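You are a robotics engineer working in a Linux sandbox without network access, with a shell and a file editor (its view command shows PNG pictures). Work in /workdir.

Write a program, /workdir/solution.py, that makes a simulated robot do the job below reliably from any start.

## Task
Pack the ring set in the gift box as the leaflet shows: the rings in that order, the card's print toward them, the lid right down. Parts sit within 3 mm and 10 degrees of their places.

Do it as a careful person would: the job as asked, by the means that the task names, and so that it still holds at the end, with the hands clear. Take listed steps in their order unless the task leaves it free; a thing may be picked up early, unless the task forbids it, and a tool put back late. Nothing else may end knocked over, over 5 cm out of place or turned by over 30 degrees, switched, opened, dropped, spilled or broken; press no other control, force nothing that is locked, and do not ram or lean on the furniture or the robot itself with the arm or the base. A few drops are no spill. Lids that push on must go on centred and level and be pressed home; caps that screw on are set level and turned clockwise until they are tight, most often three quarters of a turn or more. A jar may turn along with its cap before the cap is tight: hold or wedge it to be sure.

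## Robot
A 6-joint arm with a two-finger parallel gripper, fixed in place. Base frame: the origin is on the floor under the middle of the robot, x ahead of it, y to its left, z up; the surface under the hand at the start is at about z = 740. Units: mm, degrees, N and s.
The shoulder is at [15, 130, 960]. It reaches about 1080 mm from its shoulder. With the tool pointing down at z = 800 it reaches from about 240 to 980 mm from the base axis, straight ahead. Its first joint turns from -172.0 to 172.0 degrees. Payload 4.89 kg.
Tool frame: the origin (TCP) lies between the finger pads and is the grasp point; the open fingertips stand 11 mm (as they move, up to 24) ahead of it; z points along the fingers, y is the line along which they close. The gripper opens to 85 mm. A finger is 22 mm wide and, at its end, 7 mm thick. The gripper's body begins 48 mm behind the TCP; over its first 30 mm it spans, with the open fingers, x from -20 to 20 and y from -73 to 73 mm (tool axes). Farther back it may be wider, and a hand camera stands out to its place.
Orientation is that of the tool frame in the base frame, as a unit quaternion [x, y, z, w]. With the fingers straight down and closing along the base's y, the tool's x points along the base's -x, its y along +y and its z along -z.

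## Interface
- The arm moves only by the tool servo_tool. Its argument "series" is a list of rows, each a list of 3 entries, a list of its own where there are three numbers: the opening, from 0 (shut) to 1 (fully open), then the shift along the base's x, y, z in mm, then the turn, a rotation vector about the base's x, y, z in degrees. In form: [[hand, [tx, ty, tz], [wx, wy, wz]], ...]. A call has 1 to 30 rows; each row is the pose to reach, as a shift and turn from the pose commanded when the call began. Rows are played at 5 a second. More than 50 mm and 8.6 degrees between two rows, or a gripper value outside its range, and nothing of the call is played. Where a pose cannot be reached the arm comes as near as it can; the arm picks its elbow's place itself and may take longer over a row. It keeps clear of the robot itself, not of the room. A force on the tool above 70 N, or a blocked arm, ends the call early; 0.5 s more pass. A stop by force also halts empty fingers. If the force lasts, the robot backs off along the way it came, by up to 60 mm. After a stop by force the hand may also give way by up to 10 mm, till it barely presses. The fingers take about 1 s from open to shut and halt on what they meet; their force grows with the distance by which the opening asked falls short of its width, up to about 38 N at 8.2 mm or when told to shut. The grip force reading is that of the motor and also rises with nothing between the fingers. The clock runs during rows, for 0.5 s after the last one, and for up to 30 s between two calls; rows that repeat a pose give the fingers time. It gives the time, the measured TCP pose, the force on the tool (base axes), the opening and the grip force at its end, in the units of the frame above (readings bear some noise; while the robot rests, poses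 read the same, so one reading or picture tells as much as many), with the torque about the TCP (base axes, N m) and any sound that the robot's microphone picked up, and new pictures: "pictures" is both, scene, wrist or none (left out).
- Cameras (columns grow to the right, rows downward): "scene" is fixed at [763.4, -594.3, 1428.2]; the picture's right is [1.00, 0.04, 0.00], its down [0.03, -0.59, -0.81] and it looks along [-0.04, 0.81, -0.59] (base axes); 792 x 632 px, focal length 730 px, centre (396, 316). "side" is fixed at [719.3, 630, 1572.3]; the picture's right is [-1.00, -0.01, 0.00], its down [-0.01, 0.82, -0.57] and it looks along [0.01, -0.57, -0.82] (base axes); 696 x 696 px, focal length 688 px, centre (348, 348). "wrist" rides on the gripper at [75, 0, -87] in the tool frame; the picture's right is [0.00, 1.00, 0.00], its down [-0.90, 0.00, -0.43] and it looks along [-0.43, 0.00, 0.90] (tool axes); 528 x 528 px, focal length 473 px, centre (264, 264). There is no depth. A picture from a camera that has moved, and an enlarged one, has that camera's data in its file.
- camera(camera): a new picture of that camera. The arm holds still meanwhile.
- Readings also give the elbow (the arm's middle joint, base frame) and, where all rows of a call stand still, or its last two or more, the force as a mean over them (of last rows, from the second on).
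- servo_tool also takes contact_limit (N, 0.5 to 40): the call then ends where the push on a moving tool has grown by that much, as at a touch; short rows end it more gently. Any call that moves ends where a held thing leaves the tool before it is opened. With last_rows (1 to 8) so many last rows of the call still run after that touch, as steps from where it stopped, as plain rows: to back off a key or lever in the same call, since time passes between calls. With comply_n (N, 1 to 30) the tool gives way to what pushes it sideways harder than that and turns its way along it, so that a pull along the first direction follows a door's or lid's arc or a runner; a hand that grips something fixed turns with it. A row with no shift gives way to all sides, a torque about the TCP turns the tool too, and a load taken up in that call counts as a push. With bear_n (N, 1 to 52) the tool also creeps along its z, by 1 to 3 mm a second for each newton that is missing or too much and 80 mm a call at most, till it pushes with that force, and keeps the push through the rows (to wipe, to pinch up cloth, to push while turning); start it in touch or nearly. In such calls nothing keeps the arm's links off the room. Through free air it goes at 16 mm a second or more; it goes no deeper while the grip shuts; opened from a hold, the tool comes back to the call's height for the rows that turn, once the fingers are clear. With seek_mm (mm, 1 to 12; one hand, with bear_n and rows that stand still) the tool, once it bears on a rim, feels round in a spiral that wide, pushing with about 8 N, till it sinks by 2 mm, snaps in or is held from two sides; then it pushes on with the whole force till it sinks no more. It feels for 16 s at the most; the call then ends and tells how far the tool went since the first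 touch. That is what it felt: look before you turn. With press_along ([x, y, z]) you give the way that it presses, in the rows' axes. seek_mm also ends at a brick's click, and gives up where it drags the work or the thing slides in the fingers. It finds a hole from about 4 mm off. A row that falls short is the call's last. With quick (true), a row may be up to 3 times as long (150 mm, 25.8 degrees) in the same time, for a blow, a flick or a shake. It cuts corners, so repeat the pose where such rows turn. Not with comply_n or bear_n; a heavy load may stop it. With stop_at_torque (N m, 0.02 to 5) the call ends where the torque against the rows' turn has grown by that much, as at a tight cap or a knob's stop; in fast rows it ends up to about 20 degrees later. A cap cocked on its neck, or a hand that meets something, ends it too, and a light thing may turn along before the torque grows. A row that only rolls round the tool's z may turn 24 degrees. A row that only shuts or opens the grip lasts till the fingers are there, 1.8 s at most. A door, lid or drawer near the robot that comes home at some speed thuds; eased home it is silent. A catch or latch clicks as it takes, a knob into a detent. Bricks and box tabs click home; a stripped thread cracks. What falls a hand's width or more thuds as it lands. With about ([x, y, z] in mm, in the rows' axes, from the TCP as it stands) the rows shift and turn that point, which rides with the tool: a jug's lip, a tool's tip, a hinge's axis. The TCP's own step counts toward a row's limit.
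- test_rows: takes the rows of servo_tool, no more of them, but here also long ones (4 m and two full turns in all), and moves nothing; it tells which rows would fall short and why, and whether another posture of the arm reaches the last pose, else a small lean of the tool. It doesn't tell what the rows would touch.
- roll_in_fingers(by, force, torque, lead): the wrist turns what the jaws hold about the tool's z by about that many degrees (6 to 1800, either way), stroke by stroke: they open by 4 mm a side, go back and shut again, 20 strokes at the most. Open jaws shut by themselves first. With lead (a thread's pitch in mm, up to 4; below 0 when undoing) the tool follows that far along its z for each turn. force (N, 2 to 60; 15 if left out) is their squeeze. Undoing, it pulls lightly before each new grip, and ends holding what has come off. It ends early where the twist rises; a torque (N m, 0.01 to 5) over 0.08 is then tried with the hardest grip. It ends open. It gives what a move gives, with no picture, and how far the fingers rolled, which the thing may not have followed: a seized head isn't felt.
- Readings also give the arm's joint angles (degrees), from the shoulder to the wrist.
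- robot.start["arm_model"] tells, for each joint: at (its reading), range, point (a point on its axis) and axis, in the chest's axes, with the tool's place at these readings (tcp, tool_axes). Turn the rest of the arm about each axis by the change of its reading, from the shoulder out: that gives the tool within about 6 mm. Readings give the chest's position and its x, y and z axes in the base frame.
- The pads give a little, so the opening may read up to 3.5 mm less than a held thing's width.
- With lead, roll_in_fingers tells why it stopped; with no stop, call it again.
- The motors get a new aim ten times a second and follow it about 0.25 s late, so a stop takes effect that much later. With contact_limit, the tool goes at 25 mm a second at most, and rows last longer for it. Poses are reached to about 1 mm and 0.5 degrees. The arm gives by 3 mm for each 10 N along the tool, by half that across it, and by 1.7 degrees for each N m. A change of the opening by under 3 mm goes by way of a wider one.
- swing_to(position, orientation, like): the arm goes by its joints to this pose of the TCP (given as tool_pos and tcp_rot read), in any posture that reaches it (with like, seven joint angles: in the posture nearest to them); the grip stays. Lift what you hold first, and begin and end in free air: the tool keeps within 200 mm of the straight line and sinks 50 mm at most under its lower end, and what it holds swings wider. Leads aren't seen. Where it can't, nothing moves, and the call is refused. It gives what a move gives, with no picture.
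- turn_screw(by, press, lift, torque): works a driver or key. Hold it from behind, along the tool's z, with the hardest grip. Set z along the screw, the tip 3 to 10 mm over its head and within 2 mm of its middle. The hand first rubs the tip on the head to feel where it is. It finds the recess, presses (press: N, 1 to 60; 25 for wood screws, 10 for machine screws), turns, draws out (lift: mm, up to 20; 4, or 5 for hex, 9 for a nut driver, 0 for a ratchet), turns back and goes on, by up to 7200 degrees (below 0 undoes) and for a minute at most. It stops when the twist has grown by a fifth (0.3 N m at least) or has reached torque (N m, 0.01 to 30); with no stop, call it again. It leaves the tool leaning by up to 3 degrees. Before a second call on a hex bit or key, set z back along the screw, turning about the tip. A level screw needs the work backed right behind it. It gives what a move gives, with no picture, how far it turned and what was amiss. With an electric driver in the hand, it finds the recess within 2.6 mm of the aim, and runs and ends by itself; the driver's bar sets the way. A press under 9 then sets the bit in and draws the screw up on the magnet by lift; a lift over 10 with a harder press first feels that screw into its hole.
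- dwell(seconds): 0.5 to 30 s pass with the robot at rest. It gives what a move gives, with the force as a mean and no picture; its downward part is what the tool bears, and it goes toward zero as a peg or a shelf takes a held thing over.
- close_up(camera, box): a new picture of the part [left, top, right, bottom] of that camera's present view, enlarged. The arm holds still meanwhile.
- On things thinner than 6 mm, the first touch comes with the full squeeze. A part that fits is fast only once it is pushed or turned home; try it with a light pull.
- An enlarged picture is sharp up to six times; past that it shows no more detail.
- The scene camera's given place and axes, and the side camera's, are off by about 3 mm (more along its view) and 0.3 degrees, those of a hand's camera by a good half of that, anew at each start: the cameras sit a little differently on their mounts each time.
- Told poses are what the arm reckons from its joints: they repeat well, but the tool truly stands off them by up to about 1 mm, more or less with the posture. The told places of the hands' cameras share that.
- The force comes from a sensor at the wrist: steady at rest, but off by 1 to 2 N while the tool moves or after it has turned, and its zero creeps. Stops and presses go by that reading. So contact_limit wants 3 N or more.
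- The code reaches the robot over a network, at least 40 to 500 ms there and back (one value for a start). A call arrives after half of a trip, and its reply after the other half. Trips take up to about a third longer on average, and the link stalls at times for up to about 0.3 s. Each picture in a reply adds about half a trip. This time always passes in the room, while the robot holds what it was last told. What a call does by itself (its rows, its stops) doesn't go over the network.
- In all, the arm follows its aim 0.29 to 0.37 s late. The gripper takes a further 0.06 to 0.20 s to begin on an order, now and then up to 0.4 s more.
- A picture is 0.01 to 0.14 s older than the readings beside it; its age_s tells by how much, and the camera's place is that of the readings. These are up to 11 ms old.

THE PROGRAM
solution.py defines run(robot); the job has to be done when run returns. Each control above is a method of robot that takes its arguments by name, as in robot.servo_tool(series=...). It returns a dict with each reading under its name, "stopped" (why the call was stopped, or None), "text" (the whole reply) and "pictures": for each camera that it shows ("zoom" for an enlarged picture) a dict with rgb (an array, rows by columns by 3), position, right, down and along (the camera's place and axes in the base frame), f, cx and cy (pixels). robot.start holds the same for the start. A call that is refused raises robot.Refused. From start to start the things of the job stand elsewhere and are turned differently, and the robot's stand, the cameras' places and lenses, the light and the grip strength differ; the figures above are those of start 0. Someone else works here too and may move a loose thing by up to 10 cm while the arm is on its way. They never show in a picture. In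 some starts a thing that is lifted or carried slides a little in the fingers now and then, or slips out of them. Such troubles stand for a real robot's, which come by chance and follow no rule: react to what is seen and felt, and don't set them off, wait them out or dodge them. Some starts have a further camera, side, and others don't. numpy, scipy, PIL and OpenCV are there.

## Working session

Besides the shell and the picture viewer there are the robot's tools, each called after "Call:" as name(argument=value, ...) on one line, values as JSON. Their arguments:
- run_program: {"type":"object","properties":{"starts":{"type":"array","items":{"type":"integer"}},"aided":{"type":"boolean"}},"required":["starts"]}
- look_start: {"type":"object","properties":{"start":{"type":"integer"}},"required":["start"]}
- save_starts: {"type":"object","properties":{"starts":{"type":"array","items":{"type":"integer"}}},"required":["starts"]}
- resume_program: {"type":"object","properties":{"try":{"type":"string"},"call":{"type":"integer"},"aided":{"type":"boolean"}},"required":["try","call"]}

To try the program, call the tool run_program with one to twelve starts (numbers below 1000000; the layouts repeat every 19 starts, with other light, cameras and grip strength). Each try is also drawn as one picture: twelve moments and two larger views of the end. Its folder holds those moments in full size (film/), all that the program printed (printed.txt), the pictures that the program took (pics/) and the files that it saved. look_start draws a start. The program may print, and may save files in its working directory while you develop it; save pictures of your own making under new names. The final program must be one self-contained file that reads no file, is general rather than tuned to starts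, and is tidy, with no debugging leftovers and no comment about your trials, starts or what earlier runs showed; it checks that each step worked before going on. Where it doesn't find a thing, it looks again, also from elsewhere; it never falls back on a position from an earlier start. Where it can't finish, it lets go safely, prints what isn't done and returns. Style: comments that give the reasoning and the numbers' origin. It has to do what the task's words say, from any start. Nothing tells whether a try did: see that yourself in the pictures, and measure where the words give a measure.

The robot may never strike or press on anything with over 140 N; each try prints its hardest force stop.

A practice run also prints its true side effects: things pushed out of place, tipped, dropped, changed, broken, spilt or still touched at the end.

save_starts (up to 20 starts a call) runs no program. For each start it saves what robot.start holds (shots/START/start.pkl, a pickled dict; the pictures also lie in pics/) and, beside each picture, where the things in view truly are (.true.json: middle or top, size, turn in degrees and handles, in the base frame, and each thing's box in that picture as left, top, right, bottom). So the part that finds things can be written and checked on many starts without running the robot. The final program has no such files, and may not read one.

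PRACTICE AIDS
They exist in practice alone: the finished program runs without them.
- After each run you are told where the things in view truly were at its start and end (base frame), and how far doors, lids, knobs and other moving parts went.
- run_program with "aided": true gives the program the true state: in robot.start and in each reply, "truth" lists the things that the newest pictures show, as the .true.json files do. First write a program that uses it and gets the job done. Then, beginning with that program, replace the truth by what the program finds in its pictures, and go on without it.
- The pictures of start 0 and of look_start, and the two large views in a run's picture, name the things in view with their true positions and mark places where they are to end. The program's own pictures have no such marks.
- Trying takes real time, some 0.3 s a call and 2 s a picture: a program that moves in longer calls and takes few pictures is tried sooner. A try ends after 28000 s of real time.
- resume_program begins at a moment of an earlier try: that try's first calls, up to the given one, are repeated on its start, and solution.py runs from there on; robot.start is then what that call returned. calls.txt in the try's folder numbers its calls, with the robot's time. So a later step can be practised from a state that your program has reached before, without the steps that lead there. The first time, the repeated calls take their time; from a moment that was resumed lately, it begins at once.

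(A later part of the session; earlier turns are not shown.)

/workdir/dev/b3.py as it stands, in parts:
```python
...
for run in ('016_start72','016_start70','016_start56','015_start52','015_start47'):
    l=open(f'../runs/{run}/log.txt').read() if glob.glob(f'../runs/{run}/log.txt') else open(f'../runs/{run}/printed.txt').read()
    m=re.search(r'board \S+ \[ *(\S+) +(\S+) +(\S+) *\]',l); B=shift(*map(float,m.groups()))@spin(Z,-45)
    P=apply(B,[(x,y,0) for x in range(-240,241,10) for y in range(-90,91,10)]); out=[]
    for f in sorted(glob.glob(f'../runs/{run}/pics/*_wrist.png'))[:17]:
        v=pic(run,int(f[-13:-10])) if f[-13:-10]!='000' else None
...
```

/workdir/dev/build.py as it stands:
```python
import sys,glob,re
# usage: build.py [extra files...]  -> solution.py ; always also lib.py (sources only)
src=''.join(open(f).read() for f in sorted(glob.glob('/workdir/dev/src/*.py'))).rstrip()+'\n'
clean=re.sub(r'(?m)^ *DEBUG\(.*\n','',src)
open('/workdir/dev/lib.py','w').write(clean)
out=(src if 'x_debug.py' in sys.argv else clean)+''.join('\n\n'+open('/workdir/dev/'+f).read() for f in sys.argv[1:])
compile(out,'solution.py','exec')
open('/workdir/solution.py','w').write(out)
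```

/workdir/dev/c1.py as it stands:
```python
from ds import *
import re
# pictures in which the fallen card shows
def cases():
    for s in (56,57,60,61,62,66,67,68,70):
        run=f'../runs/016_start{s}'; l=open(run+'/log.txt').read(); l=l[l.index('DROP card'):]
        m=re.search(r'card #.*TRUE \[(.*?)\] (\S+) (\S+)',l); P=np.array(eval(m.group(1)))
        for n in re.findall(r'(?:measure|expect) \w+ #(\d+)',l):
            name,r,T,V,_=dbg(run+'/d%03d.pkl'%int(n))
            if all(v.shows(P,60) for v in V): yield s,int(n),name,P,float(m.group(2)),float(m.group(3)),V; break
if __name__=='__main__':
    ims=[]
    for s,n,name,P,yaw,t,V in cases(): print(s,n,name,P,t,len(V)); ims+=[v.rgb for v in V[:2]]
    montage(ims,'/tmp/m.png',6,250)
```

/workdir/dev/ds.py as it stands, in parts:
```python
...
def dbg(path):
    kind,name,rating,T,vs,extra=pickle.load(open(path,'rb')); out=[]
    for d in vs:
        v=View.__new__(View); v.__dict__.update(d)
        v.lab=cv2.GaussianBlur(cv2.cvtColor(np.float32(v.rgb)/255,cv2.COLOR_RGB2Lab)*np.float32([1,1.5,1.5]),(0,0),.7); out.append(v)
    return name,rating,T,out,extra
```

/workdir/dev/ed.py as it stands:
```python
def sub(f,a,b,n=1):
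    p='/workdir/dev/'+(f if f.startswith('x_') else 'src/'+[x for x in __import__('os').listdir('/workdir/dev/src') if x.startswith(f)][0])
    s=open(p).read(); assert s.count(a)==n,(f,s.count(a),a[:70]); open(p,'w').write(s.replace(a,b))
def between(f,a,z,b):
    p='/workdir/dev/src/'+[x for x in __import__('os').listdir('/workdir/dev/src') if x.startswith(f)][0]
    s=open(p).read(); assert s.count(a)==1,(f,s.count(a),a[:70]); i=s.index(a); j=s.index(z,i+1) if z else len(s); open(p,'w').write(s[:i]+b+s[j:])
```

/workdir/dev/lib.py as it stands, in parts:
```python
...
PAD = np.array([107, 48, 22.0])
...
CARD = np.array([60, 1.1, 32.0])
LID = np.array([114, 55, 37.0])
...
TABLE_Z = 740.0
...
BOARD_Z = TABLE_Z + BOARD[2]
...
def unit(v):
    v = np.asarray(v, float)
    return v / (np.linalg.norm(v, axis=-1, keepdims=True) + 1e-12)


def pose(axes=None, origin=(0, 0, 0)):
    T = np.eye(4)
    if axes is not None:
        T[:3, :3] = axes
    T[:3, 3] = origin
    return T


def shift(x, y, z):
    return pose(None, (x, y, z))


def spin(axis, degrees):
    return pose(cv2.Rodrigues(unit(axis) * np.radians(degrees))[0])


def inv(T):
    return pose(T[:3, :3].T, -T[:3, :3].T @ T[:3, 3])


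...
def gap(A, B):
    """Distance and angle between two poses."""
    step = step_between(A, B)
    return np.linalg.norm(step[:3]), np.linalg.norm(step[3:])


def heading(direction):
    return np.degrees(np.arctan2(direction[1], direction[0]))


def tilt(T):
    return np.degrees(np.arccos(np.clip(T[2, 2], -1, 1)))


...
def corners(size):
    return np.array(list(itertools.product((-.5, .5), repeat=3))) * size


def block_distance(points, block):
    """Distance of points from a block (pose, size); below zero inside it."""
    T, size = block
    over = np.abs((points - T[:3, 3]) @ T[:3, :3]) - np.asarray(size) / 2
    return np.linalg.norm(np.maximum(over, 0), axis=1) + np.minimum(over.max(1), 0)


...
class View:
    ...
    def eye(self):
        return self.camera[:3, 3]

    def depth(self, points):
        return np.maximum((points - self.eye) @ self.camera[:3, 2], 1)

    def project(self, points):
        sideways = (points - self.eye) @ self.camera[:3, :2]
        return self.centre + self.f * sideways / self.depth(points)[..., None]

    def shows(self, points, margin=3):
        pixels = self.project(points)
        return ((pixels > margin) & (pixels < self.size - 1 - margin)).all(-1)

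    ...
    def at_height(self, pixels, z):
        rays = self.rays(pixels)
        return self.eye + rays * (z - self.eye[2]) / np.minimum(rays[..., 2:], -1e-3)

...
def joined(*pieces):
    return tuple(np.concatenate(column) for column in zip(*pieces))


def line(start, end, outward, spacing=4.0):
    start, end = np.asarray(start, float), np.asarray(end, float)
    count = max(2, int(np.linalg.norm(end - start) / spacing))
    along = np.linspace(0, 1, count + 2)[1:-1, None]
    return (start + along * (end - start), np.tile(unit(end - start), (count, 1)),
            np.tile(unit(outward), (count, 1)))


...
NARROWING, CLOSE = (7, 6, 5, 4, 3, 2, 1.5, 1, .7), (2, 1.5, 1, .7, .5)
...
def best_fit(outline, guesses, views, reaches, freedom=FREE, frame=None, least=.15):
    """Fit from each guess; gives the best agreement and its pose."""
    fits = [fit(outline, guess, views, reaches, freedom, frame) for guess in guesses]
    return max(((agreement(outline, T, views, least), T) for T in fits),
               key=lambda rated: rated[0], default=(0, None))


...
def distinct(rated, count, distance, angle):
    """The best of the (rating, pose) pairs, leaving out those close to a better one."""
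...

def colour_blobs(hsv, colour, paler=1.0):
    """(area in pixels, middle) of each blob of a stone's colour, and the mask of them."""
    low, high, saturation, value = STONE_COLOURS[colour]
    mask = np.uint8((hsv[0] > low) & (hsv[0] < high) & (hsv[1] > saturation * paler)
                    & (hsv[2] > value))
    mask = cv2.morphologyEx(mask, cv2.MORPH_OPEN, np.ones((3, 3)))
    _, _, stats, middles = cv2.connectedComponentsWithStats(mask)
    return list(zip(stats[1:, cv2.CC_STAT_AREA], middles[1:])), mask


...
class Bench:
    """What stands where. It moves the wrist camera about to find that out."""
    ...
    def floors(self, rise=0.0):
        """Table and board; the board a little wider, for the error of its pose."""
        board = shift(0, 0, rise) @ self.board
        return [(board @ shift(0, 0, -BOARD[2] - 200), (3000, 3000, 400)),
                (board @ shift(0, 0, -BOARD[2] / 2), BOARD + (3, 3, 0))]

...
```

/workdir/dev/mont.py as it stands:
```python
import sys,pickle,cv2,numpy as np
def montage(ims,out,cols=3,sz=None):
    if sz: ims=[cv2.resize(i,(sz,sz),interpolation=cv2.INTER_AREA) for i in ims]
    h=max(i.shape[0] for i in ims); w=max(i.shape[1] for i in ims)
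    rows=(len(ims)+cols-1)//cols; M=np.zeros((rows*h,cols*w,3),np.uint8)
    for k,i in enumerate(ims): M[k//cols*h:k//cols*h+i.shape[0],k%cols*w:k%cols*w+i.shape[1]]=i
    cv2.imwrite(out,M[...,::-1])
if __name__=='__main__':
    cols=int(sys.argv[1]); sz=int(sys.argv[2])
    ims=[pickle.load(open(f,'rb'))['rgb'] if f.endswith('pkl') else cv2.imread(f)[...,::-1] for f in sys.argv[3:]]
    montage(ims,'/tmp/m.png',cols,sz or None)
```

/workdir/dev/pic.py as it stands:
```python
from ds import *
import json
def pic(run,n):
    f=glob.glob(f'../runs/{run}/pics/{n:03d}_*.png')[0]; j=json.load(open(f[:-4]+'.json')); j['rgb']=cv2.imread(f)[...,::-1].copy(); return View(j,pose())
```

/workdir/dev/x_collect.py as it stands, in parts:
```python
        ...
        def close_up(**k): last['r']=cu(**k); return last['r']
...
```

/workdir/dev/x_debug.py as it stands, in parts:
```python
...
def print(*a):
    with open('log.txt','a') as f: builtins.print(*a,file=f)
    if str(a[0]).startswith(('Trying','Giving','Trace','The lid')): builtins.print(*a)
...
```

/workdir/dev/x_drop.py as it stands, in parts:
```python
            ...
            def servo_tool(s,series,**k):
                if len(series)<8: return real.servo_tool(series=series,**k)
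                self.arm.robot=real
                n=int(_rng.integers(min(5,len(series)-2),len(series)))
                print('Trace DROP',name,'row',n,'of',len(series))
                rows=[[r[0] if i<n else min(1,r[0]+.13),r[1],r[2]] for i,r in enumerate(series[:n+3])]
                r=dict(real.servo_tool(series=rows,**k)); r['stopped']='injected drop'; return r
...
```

View /tmp/m.png

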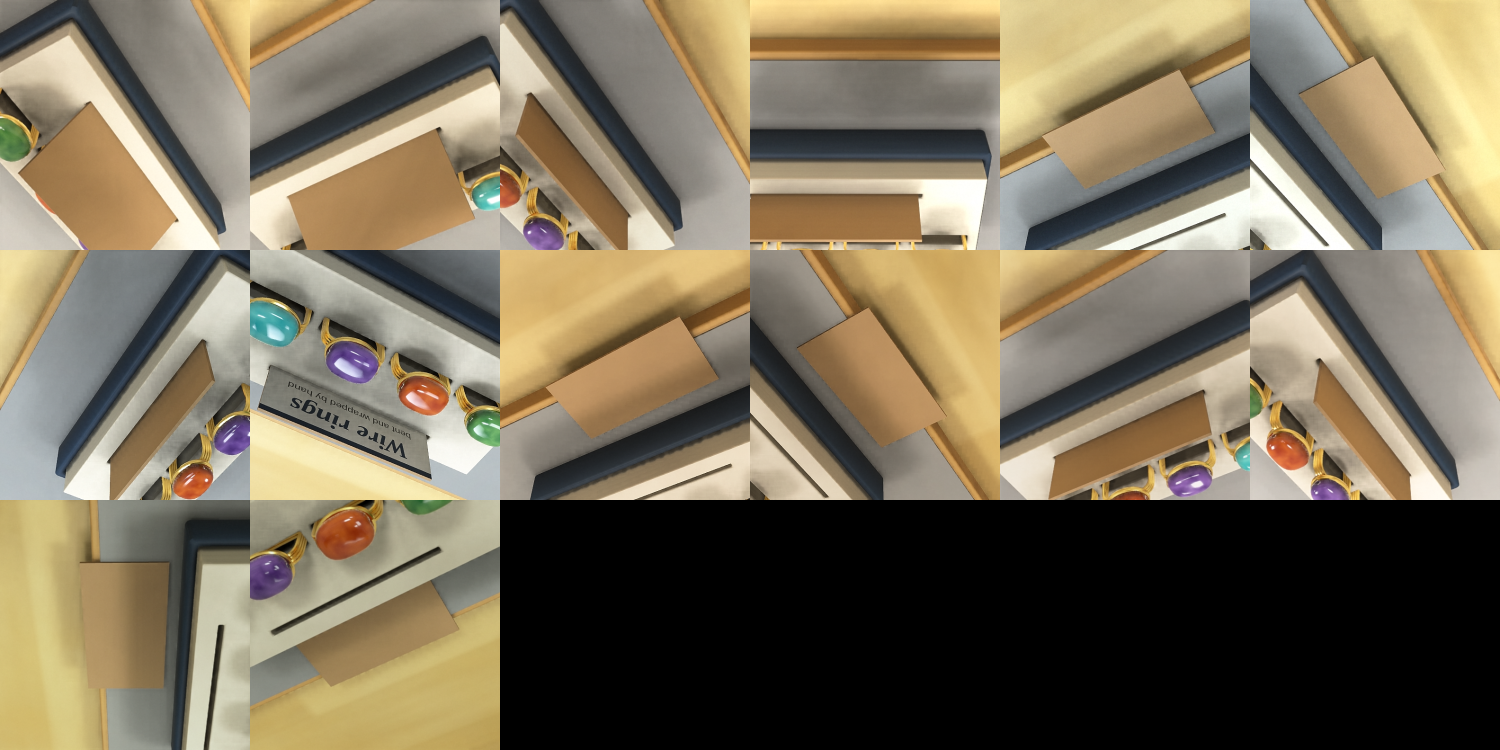

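```bash
cd /workdir/dev; rm -rf src_v2; cp -r src src_v2; cat > e_tmp.py <<'E'
from ed import *
sub('30','''def colour_blobs(''','''def straight_edges(view):
    """The two ends, in pixels, of each of the picture's longest straight edges."""
    detector = cv2.createLineSegmentDetector(cv2.LSD_REFINE_STD, .7, .7, .6)
    found = [detector.detect(np.uint8(np.clip(2.5 * channel + offset, 0, 255)))[0]
             for channel, offset in zip(cv2.split(view.lab), (0, 128, 70))]
    ends = np.concatenate([np.zeros((0, 1, 4))] + [f for f in found if f is not None])
    ends = ends.reshape(-1, 2, 2)
    return ends[np.argsort(-np.linalg.norm(ends[:, 1] - ends[:, 0], axis=1))[:250]]


def edges_in_space(views, edges):
    """The two ends of each line in space on which edges of two pictures overlap."""
    lines = [np.zeros((0, 2, 3))]
    for (view, own), (other, theirs) in itertools.permutations(zip(views, edges), 2):
        rays, fan = view.rays(own), other.rays(theirs)
        planes = unit(np.cross(fan[:, 0], fan[:, 1]))
        far = (planes @ (other.eye - view.eye))[:, None] / (np.inner(rays, planes) + 1e-9).swapaxes(1, 2)
        ends = view.eye + rays[:, None] * far[..., None]
        # Where those ends fall along the other picture's edge, from 0 to 1.
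        way = fan[:, 1:] - fan[:, :1]
        share = ((unit(ends - other.eye) - fan[:, :1]) * way).sum(3) / (way * way).sum(2)
        overlap = np.ptp(np.clip(share, 0, 1), 2) / np.maximum(np.ptp(share, 2), 1)
        crosswise = np.abs(unit(np.cross(rays[:, 0], rays[:, 1])) @ planes.T) < .995
        on_table = (np.abs(ends[..., 2] - TABLE_Z - 55) < 58).all(2)
        lines.append(ends[(overlap > .6) & crosswise & on_table])
    return np.concatenate(lines)


def tumbled_blocks(views, size, possible, count):
    """Poses of a block at any tilt, for a part that has fallen against or onto others.

    The block is hinged on each edge that two pictures show, and swung round it till its
    other edges lie on edges too. possible(points) tells where corners may be.
    """
    edges = [straight_edges(view) for view in views]
    lines = edges_in_space(views, edges)
    lines = lines[possible(lines[:, 0]) & possible(lines[:, 1])]
    lines = lines[np.unique(np.round(lines / 3), axis=0, return_index=True)[1]]
    start, end = np.r_[lines, lines[:, ::-1]].transpose(1, 0, 2)
    hinges = np.tile(pose(), (len(start), 1, 1))
    x, y = unit(end - start), unit(np.cross(Z, end - start))
    hinges[:, :3] = np.stack([x, y, np.cross(x, y), start], 2)
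    poses, pieces = [], []
    for axes in (np.roll(np.eye(3), -k, 0) for k in range(3)):
        length, width, height = axes @ size
        fitting = hinges[np.abs(np.linalg.norm(end - start, axis=1) / length - .85) < .22]
        for angle, side in itertools.product(range(0, 360, 6), (1, -1)[:1 + (min(size) > 3)]):
            poses.append(fitting @ spin(X, angle) @ pose(axes, (length / 2, side * width / 2, height / 2)))
        for a, b in itertools.product((-.5, .5), repeat=2) if length > 3 else ():
            ends = np.array([(-.5, a, b), (.5, a, b)]) @ axes * size
            pieces.append(line(*ends, Z, max(size) / 5))
    poses = np.concatenate(poses)
    points = corners(size) @ poses[:, :3, :3].swapaxes(1, 2) + poses[:, None, :3, 3]
    poses = poses[possible(points.reshape(-1, 3)).reshape(-1, 8).all(1)]
    points, along, _ = joined(*pieces)
    points = points @ poses[:, :3, :3].swapaxes(1, 2) + poses[:, None, :3, 3]
    along = along @ poses[:, :3, :3].swapaxes(1, 2)

    hits, shown = np.zeros((2, len(poses)))
    for view, ends in zip(views, edges):
        drawn = np.zeros((18, *view.size[::-1]), np.uint8)  # a layer for each 10 degrees
        thickness = int(size[0] / 20 * view.f / view.depth(view.at_height(view.centre, BOARD_Z)))
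        for (a, b), turn in itertools.product(ends, (-5, 5)):
            layer = drawn[int((heading(b - a) + turn) // 10) % 18]
            cv2.line(layer, np.int32(a + .5), np.int32(b + .5), 1, max(2, thickness))
        pixels, inside = view.project(points), view.shows(points)
        layers = np.int32(heading((view.project(points + along) - pixels).T).T // 10) % 18
        columns, rows = np.int32((pixels + .5) * inside[..., None]).transpose(2, 0, 1)
        hits += (drawn[layers, rows, columns] * inside).mean(1)
        shown += inside.mean(1)
    rating = hits / (shown + .5)
    return distinct([(rating[k], poses[k]) for k in np.argsort(-rating)[:600]], count, 6, 180)


def colour_blobs(''')
E
python3 e_tmp.py; python3 build.py x_debug.py; cat > c2.py <<'E'
from c1 import *
def board(s,pre='016'):
    l=open(f'../runs/{pre}_start{s}/log.txt').read(); m=re.search(r'board \S+ \[ *(\S+) +(\S+) +(\S+) *\]',l); return shift(*map(float,m.groups()))@spin(Z,-45)
def poss(B):
    b=Bench(None); b.board=B; fl=b.floors()
    return lambda P: np.min([block_distance(P,k) for k in fl],0)>-3
if __name__=='__main__':
  for s,n,name,P,yaw,t,V in cases():
    t0=time.time(); g=tumbled_blocks(V,CARD,poss(board(s)),6); t1=time.time()
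    r,T=best_fit(card_outline,[T for _,T in g],V,NARROWING[4:],least=.5)
    print(s,P,t,'%.1fs'%(t1-t0),[(round(a,2),int(np.linalg.norm(T[:3,3]-P))) for a,T in g],'->',round(r,2),T[:3,3]-P,round(tilt(T)))
E
python3 c2.py | sed 's/np.float64//g'
```

```text
56 [764. -28. 788.] 48.0 0.3s [((0.75), 1), ((0.69), 26), ((0.67), 36), ((0.67), 26), ((0.65), 35), ((0.63), 31)] -> 0.88 [ 1.47  0.55 -0.76] 49
57 [843. 192. 783.] 0.0 0.3s [((0.72), 18), ((0.7), 32), ((0.69), 9), ((0.68), 0), ((0.67), 12), ((0.67), 13)] -> 0.74 [0.38 0.79 2.38] 176
60 [839.  34. 752.] 90.0 0.3s [((0.8), 0), ((0.69), 36), ((0.69), 34), ((0.68), 43), ((0.67), 44), ((0.65), 45)] -> 0.96 [0.01 0.31 0.56] 90
62 [808. 156. 783.] 0.0 0.3s [((0.69), 32), ((0.67), 31), ((0.66), 3), ((0.66), 40), ((0.64), 47), ((0.63), 21)] -> 0.87 [0.23 0.52 1.96] 177
66 [732. 141. 752.] 90.0 0.3s [((0.8), 1), ((0.71), 47), ((0.69), 37), ((0.68), 38), ((0.68), 58), ((0.67), 48)] -> 0.94 [-1.38  0.18  0.71] 91
67 [844.  51. 783.] 0.0 0.4s [((0.73), 29), ((0.71), 2), ((0.69), 60), ((0.69), 26), ((0.67), 9), ((0.67), 64)] -> 0.76 [-0.29  0.26  1.48] 176
70 [803. 137. 752.] 90.0 0.2s [((0.8), 2), ((0.69), 33), ((0.67), 35), ((0.67), 61), ((0.65), 61), ((0.65), 56)] -> 0.91 [-0.77 -0.9   0.03] 90
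```

```bash
cd /workdir/dev; cat > c3.py <<'E'
from c2 import *
from pic import pic
for s in (56,57,60,61,62,66,67,68,70):
    run=f'016_start{s}'; l=open(f'../runs/{run}/log.txt').read(); i=l.index('DROP card'); c0=int(re.findall(r'\n\[(\d+) ',l[:i])[-1]); l=l[i:]
    m=re.search(r'card #(\d+).*TRUE \[(.*?)\] (\S+) (\S+)',l); P=np.array(eval(m.group(2))); v=dbg(f'../runs/{run}/d%03d.pkl'%int(m.group(1)))[3][0]; err=inv(v.told)@v.camera
    ns=[n for n in sorted(int(f.split('/')[-1].split('_')[0]) for f in glob.glob(f'../runs/{run}/pics/*_wrist.png')) if n>c0][:6]
    V=[pic(run,n) for n in ns]
    for v in V: v.camera=v.told@err
    B=board(s); p0=poss(B); ok=lambda Q:p0(Q)&(block_distance(Q,(B@shift(0,-25,0),(800,340,400)))<0)
    for W in (V[:3],V):
        t0=time.time(); g=tumbled_blocks(W,CARD,ok,12); t1=time.time()
        f=sorted([best_fit(card_outline,[T],W,NARROWING[4:]) for _,T in g],key=lambda a:-a[0])
        print(s,m.group(4),len(W),'%.1fs'%(t1-t0),' '.join('%.2f:%d'%(a,np.linalg.norm(T[:3,3]-P)) for a,T in g[:6]),'|',' '.join('%.2f:%d'%(a,np.linalg.norm(T[:3,3]-P)) for a,T in f[:4]))
E
python3 c3.py; cat > c4.py <<'E'
from c2 import *
for name,size,outl in (('lid',LID,lid_outline),('pad',PAD,pad_body_outline)):
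  o=[]
  for run in sorted(glob.glob('../runs/01[56]_start*/log.txt')):
    l=open(run).read(); m=re.search(r'measure %s #(\d+) 0.[6-9]'%name,l)
    if not m: continue
    _,r0,T0,V,_=dbg(run[:-7]+'d%03d.pkl'%int(m.group(1))); s=int(re.search(r'start(\d+)',run).group(1))
    t0=time.time(); g=tumbled_blocks(V,size,poss(board(s,run[8:11])),6); t1=time.time()
    r,T=best_fit(outl,[T for _,T in g],V,NARROWING,least=.6)
    o.append('%d:%.1fs %.2f/%.2f d%.0f'%(s,t1-t0,r,r0,-1 if T is None else gap(T,T0)[0]))
  print(name,' | '.join(o))
E
python3 c4.py
```

```text
56 48 3 0.7s 0.71:153 0.70:176 0.69:182 0.69:154 0.69:180 0.69:129 | 0.53:151 0.52:182 0.50:154 0.50:181
56 48 6 2.2s 0.84:252 0.84:251 0.84:255 0.83:252 0.82:254 0.78:255 | 0.62:250 0.62:250 0.62:255 0.60:181
57 0 3 0.7s 0.72:160 0.72:186 0.71:190 0.71:197 0.69:225 0.69:228 | 0.58:181 0.57:181 0.54:184 0.51:228
57 0 6 1.7s 0.81:251 0.81:161 0.80:256 0.78:161 0.77:247 0.76:187 | 0.64:185 0.60:249 0.58:251 0.57:163
60 90 3 0.5s 0.73:263 0.69:239 0.69:195 0.68:197 0.68:200 0.67:205 | 0.61:207 0.61:241 0.58:261 0.58:201
60 90 6 3.1s 0.84:263 0.84:81 0.79:264 0.79:210 0.78:263 0.77:262 | 0.96:79 0.64:209 0.59:262 0.59:182
61 90 3 0.4s 0.70:174 0.69:254 0.69:251 0.69:252 0.69:166 0.69:167 | 0.65:170 0.65:173 0.55:174 0.52:166
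61 90 6 1.5s 0.84:273 0.84:277 0.82:276 0.81:278 0.78:276 0.77:273 | 0.65:274 0.63:173 0.61:163 0.58:278
62 0 3 0.4s 0.70:247 0.69:225 0.69:146 0.69:136 0.69:225 0.69:148 | 0.56:230 0.53:144 0.51:137 0.50:226
62 0 6 1.4s 0.84:252 0.82:247 0.82:249 0.81:246 0.81:248 0.80:250 | 0.84:179 0.56:247 0.53:144 0.53:144
66 90 3 0.2s 0.69:181 0.69:182 0.67:174 0.67:180 0.66:175 0.66:174 | 0.54:180 0.52:183 0.51:257 0.51:175
66 90 6 0.6s 0.82:259 0.74:262 0.73:255 0.72:257 0.72:261 0.71:253 | 0.59:260 0.53:183 0.51:256 0.51:259
67 0 3 0.4s 0.72:195 0.70:189 0.70:253 0.69:211 0.69:178 0.68:254 | 0.64:180 0.54:190 0.52:148 0.52:148
67 0 6 2.1s 0.84:249 0.84:250 0.81:195 0.81:253 0.80:252 0.80:253 | 0.61:196 0.61:196 0.56:183 0.56:251
68 90 3 0.4s 0.72:172 0.70:278 0.69:172 0.69:179 0.69:155 0.69:250 | 0.52:153 0.51:155 0.51:170 0.49:251
68 90 6 1.7s 0.83:203 0.80:34 0.79:189 0.79:170 0.79:172 0.79:181 | 0.75:36 0.61:170 0.58:168 0.41:178
70 90 3 0.4s 0.72:209 0.72:198 0.70:261 0.69:213 0.69:198 0.69:260 | 0.67:209 0.66:209 0.63:200 0.63:200
70 90 6 1.5s 0.82:265 0.82:260 0.78:207 0.77:197 0.76:198 0.76:204 | 0.64:261 0.64:200 0.64:206 0.63:206
lid 39:0.7s 0.91/0.93 d0 | 41:0.5s 0.81/0.81 d0 | 43:0.5s 0.96/0.96 d0 | 45:0.6s 0.77/0.84 d0 | 47:0.3s 0.61/0.88 d8 | 49:0.6s 0.79/0.80 d0 | 50:0.4s 0.93/0.94 d0 | 51:0.4s 0.84/0.88 d0 | 52:0.5s 0.92/0.93 d0 | 53:0.5s 0.24/0.76 d114 | 54:0.3s 0.74/0.75 d0 | 55:0.7s 0.78/0.80 d0 | 56:1.0s 0.89/0.89 d0 | 57:0.7s 0.93/0.95 d0 | 60:0.8s 0.87/0.88 d0 | 61:0.3s 0.83/0.84 d0 | 62:0.6s 0.97/0.97 d0 | 66:0.5s 0.87/0.88 d0 | 67:0.6s 0.91/0.91 d0 | 68:0.3s 0.35/0.68 d15 | 70:0.4s 0.89/0.89 d0
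pad 39:1.0s 0.93/0.96 d0 | 41:0.5s 0.98/0.98 d0 | 43:0.3s 0.82/0.87 d0 | 45:0.6s 0.95/0.96 d0 | 47:0.5s 0.90/0.90 d0 | 49:0.7s 0.89/0.95 d0 | 50:0.7s 0.95/0.97 d0 | 51:0.5s 0.92/0.95 d0 | 52:0.5s 0.91/0.93 d0 | 53:0.4s 0.93/0.96 d0 | 54:0.7s 0.97/0.98 d0 | 55:0.8s 0.91/0.92 d0 | 56:0.5s 0.97/0.98 d0 | 57:0.6s 0.90/0.96 d0 | 60:0.6s 0.94/0.98 d0 | 61:0.5s 0.96/0.97 d0 | 62:0.2s 0.84/0.87 d0 | 66:0.7s 0.89/0.90 d0 | 67:0.5s 0.93/0.96 d0 | 68:0.4s 0.97/0.98 d0 | 70:0.6s 0.94/0.98 d0
```

```bash
cd /workdir/dev; sed -n '1,8p;394,404p' ../runs/016_start60/calls.txt | cut -c1-120; wc -l ../runs/016_start60/calls.txt; ls ../runs/016_start60/pics/*.png | tail -1; tail -3 ../runs/016_start60/log.txt | cut -c1-100; ls ../runs/016_start60/pics/*_wrist.png | sed 's/.*\///;s/_wrist.png//' | tr '\n' ' ' | cut -c1-400
```

```text
1 0.3 s camera
2 1.0 s camera
3 1.6 s camera
4 5.8 s servo_tool
5 6.1 s camera
6 9.5 s servo_tool
7 9.8 s camera
8 14.6 s servo_tool
394 886.3 s close_up
395 888.5 s servo_tool
396 891.7 s servo_tool
397 892.0 s close_up
398 894.4 s servo_tool
399 896.1 s servo_tool
400 898.4 s servo_tool
401 899.7 s servo_tool
402 901.5 s servo_tool
403 903.3 s servo_tool
404 905.1 s servo_tool
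855 ../runs/016_start60/calls.txt
../runs/016_start60/pics/913_zoom.png
[852 2037s] gripped card w 54.5 1.6 F [-2.0, -0.4, 5.9]
Trying again: the card is not in the fingers.
Giving up: the card could not be put in its place. Not packed: card, lid.
000 002 006 008 011 015 019 022 027 030 032 035 037 040 096 099 101 134 136 138 150 152 154 192 194 196 236 238 240 274 276 278 298 300 303 391 394 396 421 423 425 460 462 464 500 502 504 538 540 542 578 580 582 617 619 621 656 658 660 695 697 699 733 735 737 771 773 775 809 811 813 848 850 852 887 889 891 
```

```bash
cd /workdir/dev; cat >> pic.py <<'E'
def picmap(run):
    """[(call, kind, file number)]"""
    fs=sorted((int(f.split('/')[-1].split('_')[0]),f.split('_')[-1][:-4]) for f in glob.glob(f'../runs/{run}/pics/*.png')); fs=[f for f in fs if f[0]]
    cs=[int(l.split()[0]) for l in open(f'../runs/{run}/calls.txt') if l.split()[-1] in('camera','close_up')]
    return [(c,k,n) for c,(n,k) in zip(cs,fs)]
E
sed -i 's/^from pic import pic/from pic import pic,picmap/; s/^    ns=.*/    ns=[n for c,k,n in picmap(run) if c>c0 and k=="wrist"][:6]/' c3.py; python3 c3.py
```

```text
56 48 3 0.5s 0.73:252 0.73:254 0.73:252 0.73:255 0.69:137 0.69:204 | 0.83:182 0.82:181 0.76:177 0.51:220
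56 48 6 2.7s 0.83:199 0.81:150 0.80:218 0.79:148 0.77:7 0.77:153 | 0.58:1 0.57:3 0.49:136 0.41:255
57 0 3 0.3s 0.69:189 0.69:256 0.69:147 0.69:225 0.69:227 0.69:146 | 0.83:187 0.82:191 0.50:228 0.50:228
57 0 6 1.8s 0.79:158 0.79:198 0.76:169 0.76:204 0.75:47 0.75:145 | 0.48:145 0.47:138 0.47:145 0.46:139
60 90 3 0.4s 0.73:263 0.72:209 0.69:210 0.69:259 0.69:261 0.69:182 | 0.83:208 0.82:209 0.61:262 0.59:181
60 90 6 1.7s 0.84:262 0.82:262 0.78:209 0.76:253 0.76:254 0.75:210 | 0.81:210 0.81:208 0.76:260 0.66:260
61 90 3 0.4s 0.73:277 0.73:278 0.71:164 0.69:174 0.69:252 0.69:156 | 0.79:173 0.59:273 0.56:277 0.51:156
61 90 6 2.4s 0.76:46 0.75:182 0.75:174 0.75:177 0.75:159 0.75:251 | 0.55:47 0.53:159 0.51:170 0.48:161
62 0 3 0.4s 0.69:188 0.69:232 0.69:145 0.69:146 0.69:226 0.69:147 | 0.80:187 0.55:142 0.53:144 0.53:230
62 0 6 2.4s 0.77:47 0.76:148 0.76:147 0.75:146 0.75:229 0.74:146 | 0.63:46 0.51:147 0.50:147 0.48:187
66 90 3 0.2s 0.69:254 0.69:252 0.67:256 0.66:256 0.66:261 0.66:257 | 0.56:261 0.51:259 0.51:256 0.50:174
66 90 6 0.7s 0.82:182 0.81:259 0.80:260 0.77:189 0.76:252 0.76:254 | 0.51:256 0.51:182 0.51:259 0.51:175
67 0 3 0.4s 0.73:249 0.73:250 0.72:195 0.70:250 0.69:195 0.69:190 | 0.73:196 0.73:196 0.72:190 0.68:188
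67 0 6 2.8s 0.86:188 0.83:197 0.80:256 0.79:221 0.77:195 0.76:232 | 0.68:190 0.66:216 0.55:196 0.51:155
68 90 3 0.4s 0.74:203 0.73:201 0.70:185 0.69:170 0.69:110 0.68:137 | 0.73:167 0.73:167 0.68:138 0.59:161
68 90 6 2.5s 0.75:160 0.75:159 0.75:159 0.75:278 0.74:42 0.74:163 | 0.69:44 0.60:162 0.50:158 0.50:158
70 90 3 0.4s 0.72:207 0.70:260 0.69:255 0.69:257 0.69:253 0.69:253 | 0.82:207 0.82:207 0.74:203 0.63:261
70 90 6 1.2s 0.83:261 0.83:264 0.82:260 0.81:206 0.80:241 0.75:190 | 0.81:207 0.80:206 0.72:200 0.72:205
```

```bash
cd /workdir/dev; cat > ../solution.py <<'E'
import cv2
def run(robot):
    def s(o,dz=0,n=1,**k):
        r=robot.servo_tool(series=[[o/85,[0,0,dz*(i+1)/n],[0,0,0]] for i in range(n)]+[[o/85,[0,0,dz],[0,0,0]]],**k)
        print(o,dz,'->',r['gripper_width'],r['finger_force'],r['tool_pos'][2],r['force'],(r['stopped'] or '')[:40]); return r
    for q in (59,58,57,56):
        s(q); s(q,4,2)
        p=robot.close_up(camera='wrist',box=[100,150,428,478])['pictures']['zoom']['rgb']; cv2.imwrite('p%d.png'%q,p[...,::-1])
        s(q,-4,4); s(67)
    raise SystemExit(1)
E
```

```text
(no output)
```

Call:
resume_program(try="016_start60", call=401, aided=true)

```text
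start 60: the program crashed; ended at 931 s after 20 calls; force stops 0; side effects: none; picture: runs/021_start60/film.png
truly, at the start (base frame, mm): ring pad middle [699.0, 185.0, 763.0], turned 5.0 degrees; green stone ring middle [617.0, -7.0, 766.0], turned 148.0 degrees; orange stone ring middle [537.0, 75.0, 766.0], turned 116.0 degrees; purple stone ring middle [668.0, -97.0, 754.0], turned 165.0 degrees; teal stone ring middle [590.0, 16.0, 766.0], turned 11.0 degrees; care card middle [821.0, -169.0, 771.0], turned -45.0 degrees; clear lid middle [901.0, -59.0, 770.0], turned -141.0 degrees; pink stone ring middle [626.0, 25.0, 772.0], turned -45.0 degrees; ring packing board middle [768.0, -24.0, 754.0], turned -45.0 degrees; blue gift box middle [796.0, 4.0, 760.0], turned -45.0 degrees
truly, at the end (base frame, mm): ring pad middle [797.0, 4.0, 767.0], turned -45.0 degrees; green stone ring middle [765.0, 26.0, 781.0], turned 136.0 degrees; orange stone ring middle [782.0, 8.0, 781.0], turned 135.0 degrees; purple stone ring middle [800.0, -10.0, 781.0], turned 135.0 degrees; teal stone ring middle [818.0, -28.0, 781.0], turned 135.0 degrees; care card middle [839.0, 33.0, 752.0], turned -45.0 degrees; clear lid middle [901.0, -59.0, 770.0], turned -141.0 degrees; blue gift box middle [796.0, 4.0, 760.0], turned -45.0 degrees; ring packing board middle [768.0, -24.0, 754.0], turned -45.0 degrees; pink stone ring middle [626.0, 25.0, 772.0], turned -45.0 degrees; ring set leaflet middle [1011.0, 195.0, 873.0], turned -56.0 degrees
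59 0 -> 59.1 0.8 771.3 [0.1, 0.1, 3.9] 
59 4 -> 58.7 0.1 773.2 [-0.2, 0.0, -0.2] 
59 -4 -> 59.1 0.5 771.2 [-0.5, -0.1, 3.8] 
67 0 -> 67.3 0.0 771.2 [0.1, -0.6, -0.4] 
58 0 -> 58.1 0.1 771.8 [0.4, -0.5, 0.8] 
58 4 -> 58.1 0.1 773.0 [0.2, -0.3, -0.7] 
58 -4 -> 58.4 0.6 771.4 [-0.8, 0.4, 5.3] 
67 0 -> 67.3 0.1 771.7 [0.1, -0.1, 0.2] 
57 0 -> 57.1 0.3 772.2 [0.1, 0.0, 2.5] 
57 4 -> 57.1 0.0 772.9 [0.2, -0.6, -0.1] 
57 -4 -> 57.8 1.0 772.0 [-0.4, -0.4, 5.5] 
67 0 -> 67.3 0.1 772.3 [0.4, -0.6, -0.4] 
56 0 -> 56.4 0.1 772.5 [0.5, -0.9, 1.7] 
56 4 -> 56.4 0.6 772.6 [0.2, -0.7, 0.0] 
56 -4 -> 56.4 0.3 772.3 [-0.9, -0.3, 5.3] 
67 0 -> 67.3 0.0 772.5 [-0.2, -0.3, -0.5]
```

```bash
cd /workdir/dev; grep -h -A12 '"care card"' ../shots/0/pics/000_scene.true.json | tr -d ' \n' | grep -o '"name":"carecard".\{0,200\}'; cat > ../solution.py <<'E'
import cv2
def run(robot):
    def s(o,dz=0,n=1,**k):
        r=robot.servo_tool(series=[[o/85,[0,0,dz*(i+1)/n],[0,0,0]] for i in range(n)]+[[o/85,[0,0,dz],[0,0,0]]],**k)
        print(o,dz,'->',r['gripper_width'],r['finger_force'],r['tool_pos'][2],r['force'],(r['stopped'] or '')[:40]); return r
    def shot(n):
        p=robot.close_up(camera='wrist',box=[80,160,448,528])['pictures']['zoom']['rgb']; cv2.imwrite(n+'.png',p[...,::-1])
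    s(67,6,3)
    for q in (58,57,55):
        s(63,-6.5,6); s(q); shot('a%d'%q); s(q,6.5,4); shot('b%d'%q); s(q,-4,4); s(63); s(63,4,2)
    raise SystemExit(1)
E
```

```text
"name":"carecard","centre":[856.0,8.0,771.0],"size":[60.0,1.0,32.0],"yaw":-45.0,"tilt":0,"foot_top_z":[755.0,787.0],"box":[480,441,521,482]},{"name":"clearlid","centre":[1015.0,-16.0,768.0],"size":[114.0,55.0,37.0],"y
```

Call:
resume_program(try="016_start60", call=401)

```text
start 60: the program crashed; ended at 938 s after 25 calls; force stops 0; side effects: none; picture: runs/022_start60/film.png
truly, at the start (base frame, mm): ring pad middle [699.0, 185.0, 763.0], turned 5.0 degrees; green stone ring middle [617.0, -7.0, 766.0], turned 148.0 degrees; orange stone ring middle [537.0, 75.0, 766.0], turned 116.0 degrees; purple stone ring middle [668.0, -97.0, 754.0], turned 165.0 degrees; teal stone ring middle [590.0, 16.0, 766.0], turned 11.0 degrees; care card middle [821.0, -169.0, 771.0], turned -45.0 degrees; clear lid middle [901.0, -59.0, 770.0], turned -141.0 degrees; pink stone ring middle [626.0, 25.0, 772.0], turned -45.0 degrees; ring packing board middle [768.0, -24.0, 754.0], turned -45.0 degrees; blue gift box middle [796.0, 4.0, 760.0], turned -45.0 degrees
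truly, at the end (base frame, mm): ring pad middle [797.0, 4.0, 767.0], turned -45.0 degrees; green stone ring middle [765.0, 26.0, 781.0], turned 136.0 degrees; orange stone ring middle [782.0, 8.0, 781.0], turned 135.0 degrees; purple stone ring middle [800.0, -10.0, 781.0], turned 135.0 degrees; teal stone ring middle [818.0, -28.0, 781.0], turned 135.0 degrees; care card middle [840.0, 33.0, 752.0], turned -45.0 degrees; clear lid middle [901.0, -59.0, 770.0], turned -141.0 degrees; blue gift box middle [796.0, 4.0, 760.0], turned -45.0 degrees; ring packing board middle [768.0, -24.0, 754.0], turned -45.0 degrees; pink stone ring middle [627.0, 25.0, 772.0], turned -45.0 degrees; ring set leaflet middle [1011.0, 195.0, 873.0], turned -56.0 degrees
67 6 -> 66.7 0.0 775.5 [0.5, -0.1, -0.6] 
63 -6.5 -> 62.7 0.3 770.3 [-0.3, 0.4, 3.6] 
58 0 -> 55.1 1.9 772.3 [-0.9, -0.3, 7.5] 
58 6.5 -> 58.1 0.0 774.2 [-0.3, -0.1, -0.7] stopped in row 5: the held thing left th
58 -4 -> 58.1 0.9 771.6 [-0.1, 0.1, 3.0] 
63 0 -> 63.4 0.1 770.3 [-0.1, 0.2, 0.7] 
63 4 -> 63.4 0.0 774.0 [0.8, 0.3, -0.2] 
63 -6.5 -> 63.4 0.3 770.2 [-0.4, 0.5, 4.2] 
57 0 -> 57.8 2.1 771.7 [0.1, -0.2, 8.1] 
57 6.5 -> 57.1 0.1 774.0 [0.6, -0.8, -0.8] 
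57 -4 -> 57.1 0.5 772.1 [-0.2, -0.4, 3.5] 
63 0 -> 63.4 0.0 770.3 [0.4, -0.3, -0.1] 
63 4 -> 63.4 0.1 774.1 [0.2, 0.4, -0.8] 
63 -6.5 -> 63.4 1.1 769.9 [-0.1, 0.2, 3.8] 
55 0 -> 54.1 3.7 772.6 [-1.4, 0.4, 10.5] 
55 6.5 -> 55.1 0.1 773.9 [0.1, 0.0, -0.6] stopped in row 5: the held thing left th
55 -4 -> 55.1 0.8 772.7 [-0.9, 0.4, 4.8] 
63 0 -> 63.4 0.1 772.9 [0.3, 0.3, -0.8] 
63 4 -> 63.4 0.1 773.2 [0.8, 0.7, -0.9]
```

```bash
cd /workdir/dev; python3 mont.py 3 400 ../runs/022_start60/{a58,a57,a55,b58,b57,b55}.png
```

```text
(no output)
```

View /tmp/m.png

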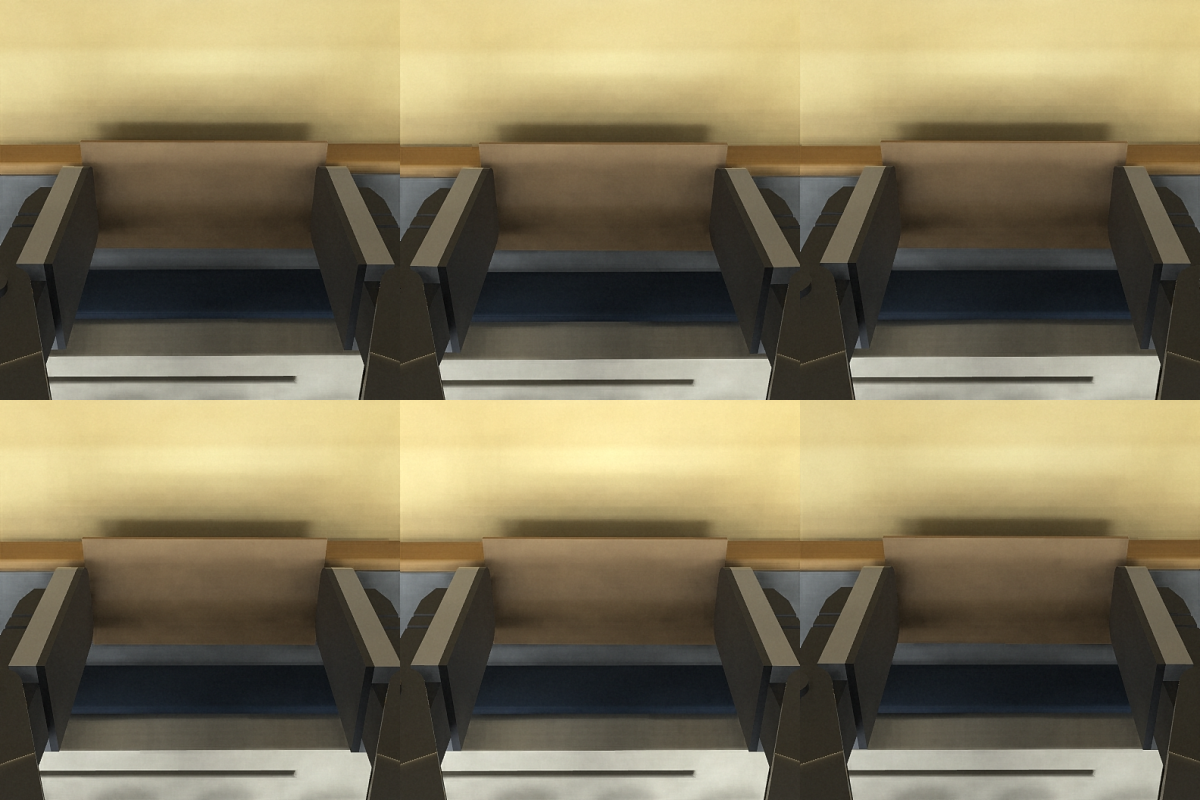

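```bash
cd /workdir/dev; cat > ../solution.py <<'E'
import cv2
def run(robot):
    def s(o,dz=0,n=1,dx=0,dy=0,**k):
        r=robot.servo_tool(series=[[o/85,[dx*(i+1)/n,dy*(i+1)/n,dz*(i+1)/n],[0,0,0]] for i in range(n)]+[[o/85,[dx,dy,dz],[0,0,0]]],**k)
        print(o,dz,'->',r['gripper_width'],r['finger_force'],r['tool_pos'],r['force'],(r['stopped'] or '')[:40]); return r
    def shot(n):
        r=robot.close_up(camera='wrist',box=[80,160,448,528]); print('   ',[(t['centre'],t['yaw'],t['tilt']) for t in r['truth'] if 'card' in t['name']])
    s(67,6,3)
    for q in (59.5,59,58.5):
        s(63,-5.5,6); s(q); s(q,15.5,10); shot('b%d'%q); s(q,-13,7); s(63); s(63,3,2)
    s(40,8,2); s(40,-10,8); s(40,0,6,-10,10); shot(0); s(40,0,3,3,3); shot(0); s(40,10,3); shot(0)
    raise SystemExit(1)
E
```

```text
(no output)
```

Call:
resume_program(try="016_start60", call=401, aided=true)

```text
start 60: the program crashed; ended at 954 s after 30 calls; force stops 0; side effects: none; picture: runs/023_start60/film.png
truly, at the start (base frame, mm): ring pad middle [699.0, 185.0, 763.0], turned 5.0 degrees; green stone ring middle [617.0, -7.0, 766.0], turned 148.0 degrees; orange stone ring middle [537.0, 75.0, 766.0], turned 116.0 degrees; purple stone ring middle [668.0, -97.0, 754.0], turned 165.0 degrees; teal stone ring middle [590.0, 16.0, 766.0], turned 11.0 degrees; care card middle [821.0, -169.0, 771.0], turned -45.0 degrees; clear lid middle [901.0, -59.0, 770.0], turned -141.0 degrees; pink stone ring middle [626.0, 25.0, 772.0], turned -45.0 degrees; ring packing board middle [768.0, -24.0, 754.0], turned -45.0 degrees; blue gift box middle [796.0, 4.0, 760.0], turned -45.0 degrees
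truly, at the end (base frame, mm): ring pad middle [797.0, 4.0, 767.0], turned -45.0 degrees; green stone ring middle [765.0, 26.0, 781.0], turned 136.0 degrees; orange stone ring middle [782.0, 8.0, 781.0], turned 135.0 degrees; purple stone ring middle [800.0, -10.0, 781.0], turned 135.0 degrees; teal stone ring middle [818.0, -28.0, 781.0], turned 135.0 degrees; care card middle [838.0, 35.0, 752.0], turned -45.0 degrees; clear lid middle [901.0, -59.0, 770.0], turned -141.0 degrees; blue gift box middle [796.0, 4.0, 760.0], turned -45.0 degrees; ring packing board middle [768.0, -24.0, 754.0], turned -45.0 degrees; pink stone ring middle [626.0, 25.0, 772.0], turned -45.0 degrees; ring set leaflet middle [1011.0, 195.0, 873.0], turned -56.0 degrees
67 6 -> 66.7 0.0 [838.5, 33.4, 775.5] [0.5, -0.1, -0.6] 
63 -5.5 -> 62.7 0.2 [838.5, 33.5, 770.3] [0.8, 0.5, 1.1] 
59.5 0 -> 58.7 1.3 [838.6, 33.5, 770.9] [-0.2, 0.4, 4.6] 
59.5 15.5 -> 59.7 0.0 [838.6, 33.7, 785.3] [0.1, 0.3, -0.3] 
    [([839.0, 33.0, 752.0], -45.0, 90)]
59.5 -13 -> 59.7 0.1 [838.3, 33.3, 771.7] [-0.2, 0.3, 0.4] 
63 0 -> 63.7 0.0 [838.3, 33.3, 771.9] [0.1, 0.2, 0.6] 
63 3 -> 63.7 0.0 [838.7, 33.5, 775.2] [0.7, 0.3, -0.2] 
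63 -5.5 -> 63.7 0.2 [838.8, 33.3, 770.4] [1.5, -0.1, 1.1] 
59 0 -> 59.7 1.2 [838.2, 33.8, 771.1] [-1.7, 0.4, 4.3] 
59 15.5 -> 59.7 0.0 [838.8, 34.2, 785.3] [0.5, -0.8, -0.6] 
    [([839.0, 33.0, 752.0], -45.0, 90)]
59 -13 -> 59.7 0.2 [838.5, 33.1, 771.9] [-0.4, 0.8, -0.2] 
63 0 -> 63.7 0.1 [838.5, 33.1, 772.0] [-0.2, 0.1, 0.0] 
63 3 -> 63.7 0.0 [838.6, 33.2, 774.8] [0.0, 0.6, 0.0] 
63 -5.5 -> 63.7 0.6 [838.7, 33.0, 770.2] [0.6, -0.2, 1.2] 
58.5 0 -> 58.7 1.3 [838.4, 33.2, 771.2] [-0.7, 0.3, 4.1] 
58.5 15.5 -> 58.4 0.1 [838.1, 33.3, 784.7] [0.6, 0.3, -0.7] 
    [([839.0, 33.0, 752.0], -45.0, 90)]
58.5 -13 -> 58.4 0.0 [838.4, 33.3, 772.3] [0.9, -0.3, 0.6] 
63 0 -> 63.7 0.0 [838.4, 33.3, 772.4] [0.2, -0.1, 0.5] 
63 3 -> 63.7 0.0 [838.3, 33.0, 775.3] [0.1, -0.1, 0.4] 
40 8 -> 40.3 0.0 [839.2, 33.6, 782.8] [0.0, 0.5, 0.0] 
40 -10 -> 40.3 0.9 [839.0, 33.2, 775.5] [0.5, 0.2, 4.0] 
40 0 -> 40.9 1.3 [829.4, 42.7, 774.9] [2.2, -2.0, 4.1] 
    [([838.0, 34.0, 752.0], -45.0, 90)]
40 0 -> 40.9 0.5 [831.6, 46.0, 775.2] [-1.3, -1.0, 3.6] 
    [([838.0, 35.0, 752.0], -45.0, 90)]
40 10 -> 40.3 0.1 [831.5, 46.1, 783.4] [0.7, 0.0, -0.1] 
    [([838.0, 35.0, 752.0], -45.0, 90)]
```

```bash
cd /workdir/dev; cat > ../solution.py <<'E'
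import cv2
def run(robot):
    def s(o,dz=0,n=1,dx=0,dy=0,v=1,**k):
        r=robot.servo_tool(series=[[o/85,[dx*(i+1)/n,dy*(i+1)/n,dz*(i+1)/n],[0,0,0]] for i in range(n)]+[[o/85,[dx,dy,dz],[0,0,0]]],**k)
        if v: print(o,dz,'->',r['gripper_width'],r['finger_force'],r['tool_pos'],r['force'],(r['stopped'] or '')[:40])
        return r
    def shot():
        r=robot.close_up(camera='wrist',box=[80,160,448,528]); print('   ',[(t['centre'],t['yaw'],t['tilt']) for t in r['truth'] if 'card' in t['name']])
    z=s(67,6,3)['tool_pos'][2]
    for d,q in ((4,58),(4,55),(8,58),(8,55),(8,50)):
        s(61.5,770.5-d-z,8); s(q); z=s(q,15+d,12)['tool_pos'][2]; shot(); s(q,773.5-z,7,v=0); s(63,v=0); z=s(63,4,2,v=0)['tool_pos'][2]
    s(67,768.5-z,6); s(67,0,10,-10,10); shot(); s(67,0,12,15,-15); shot()
    raise SystemExit(1)
E
```

```text
(no output)
```

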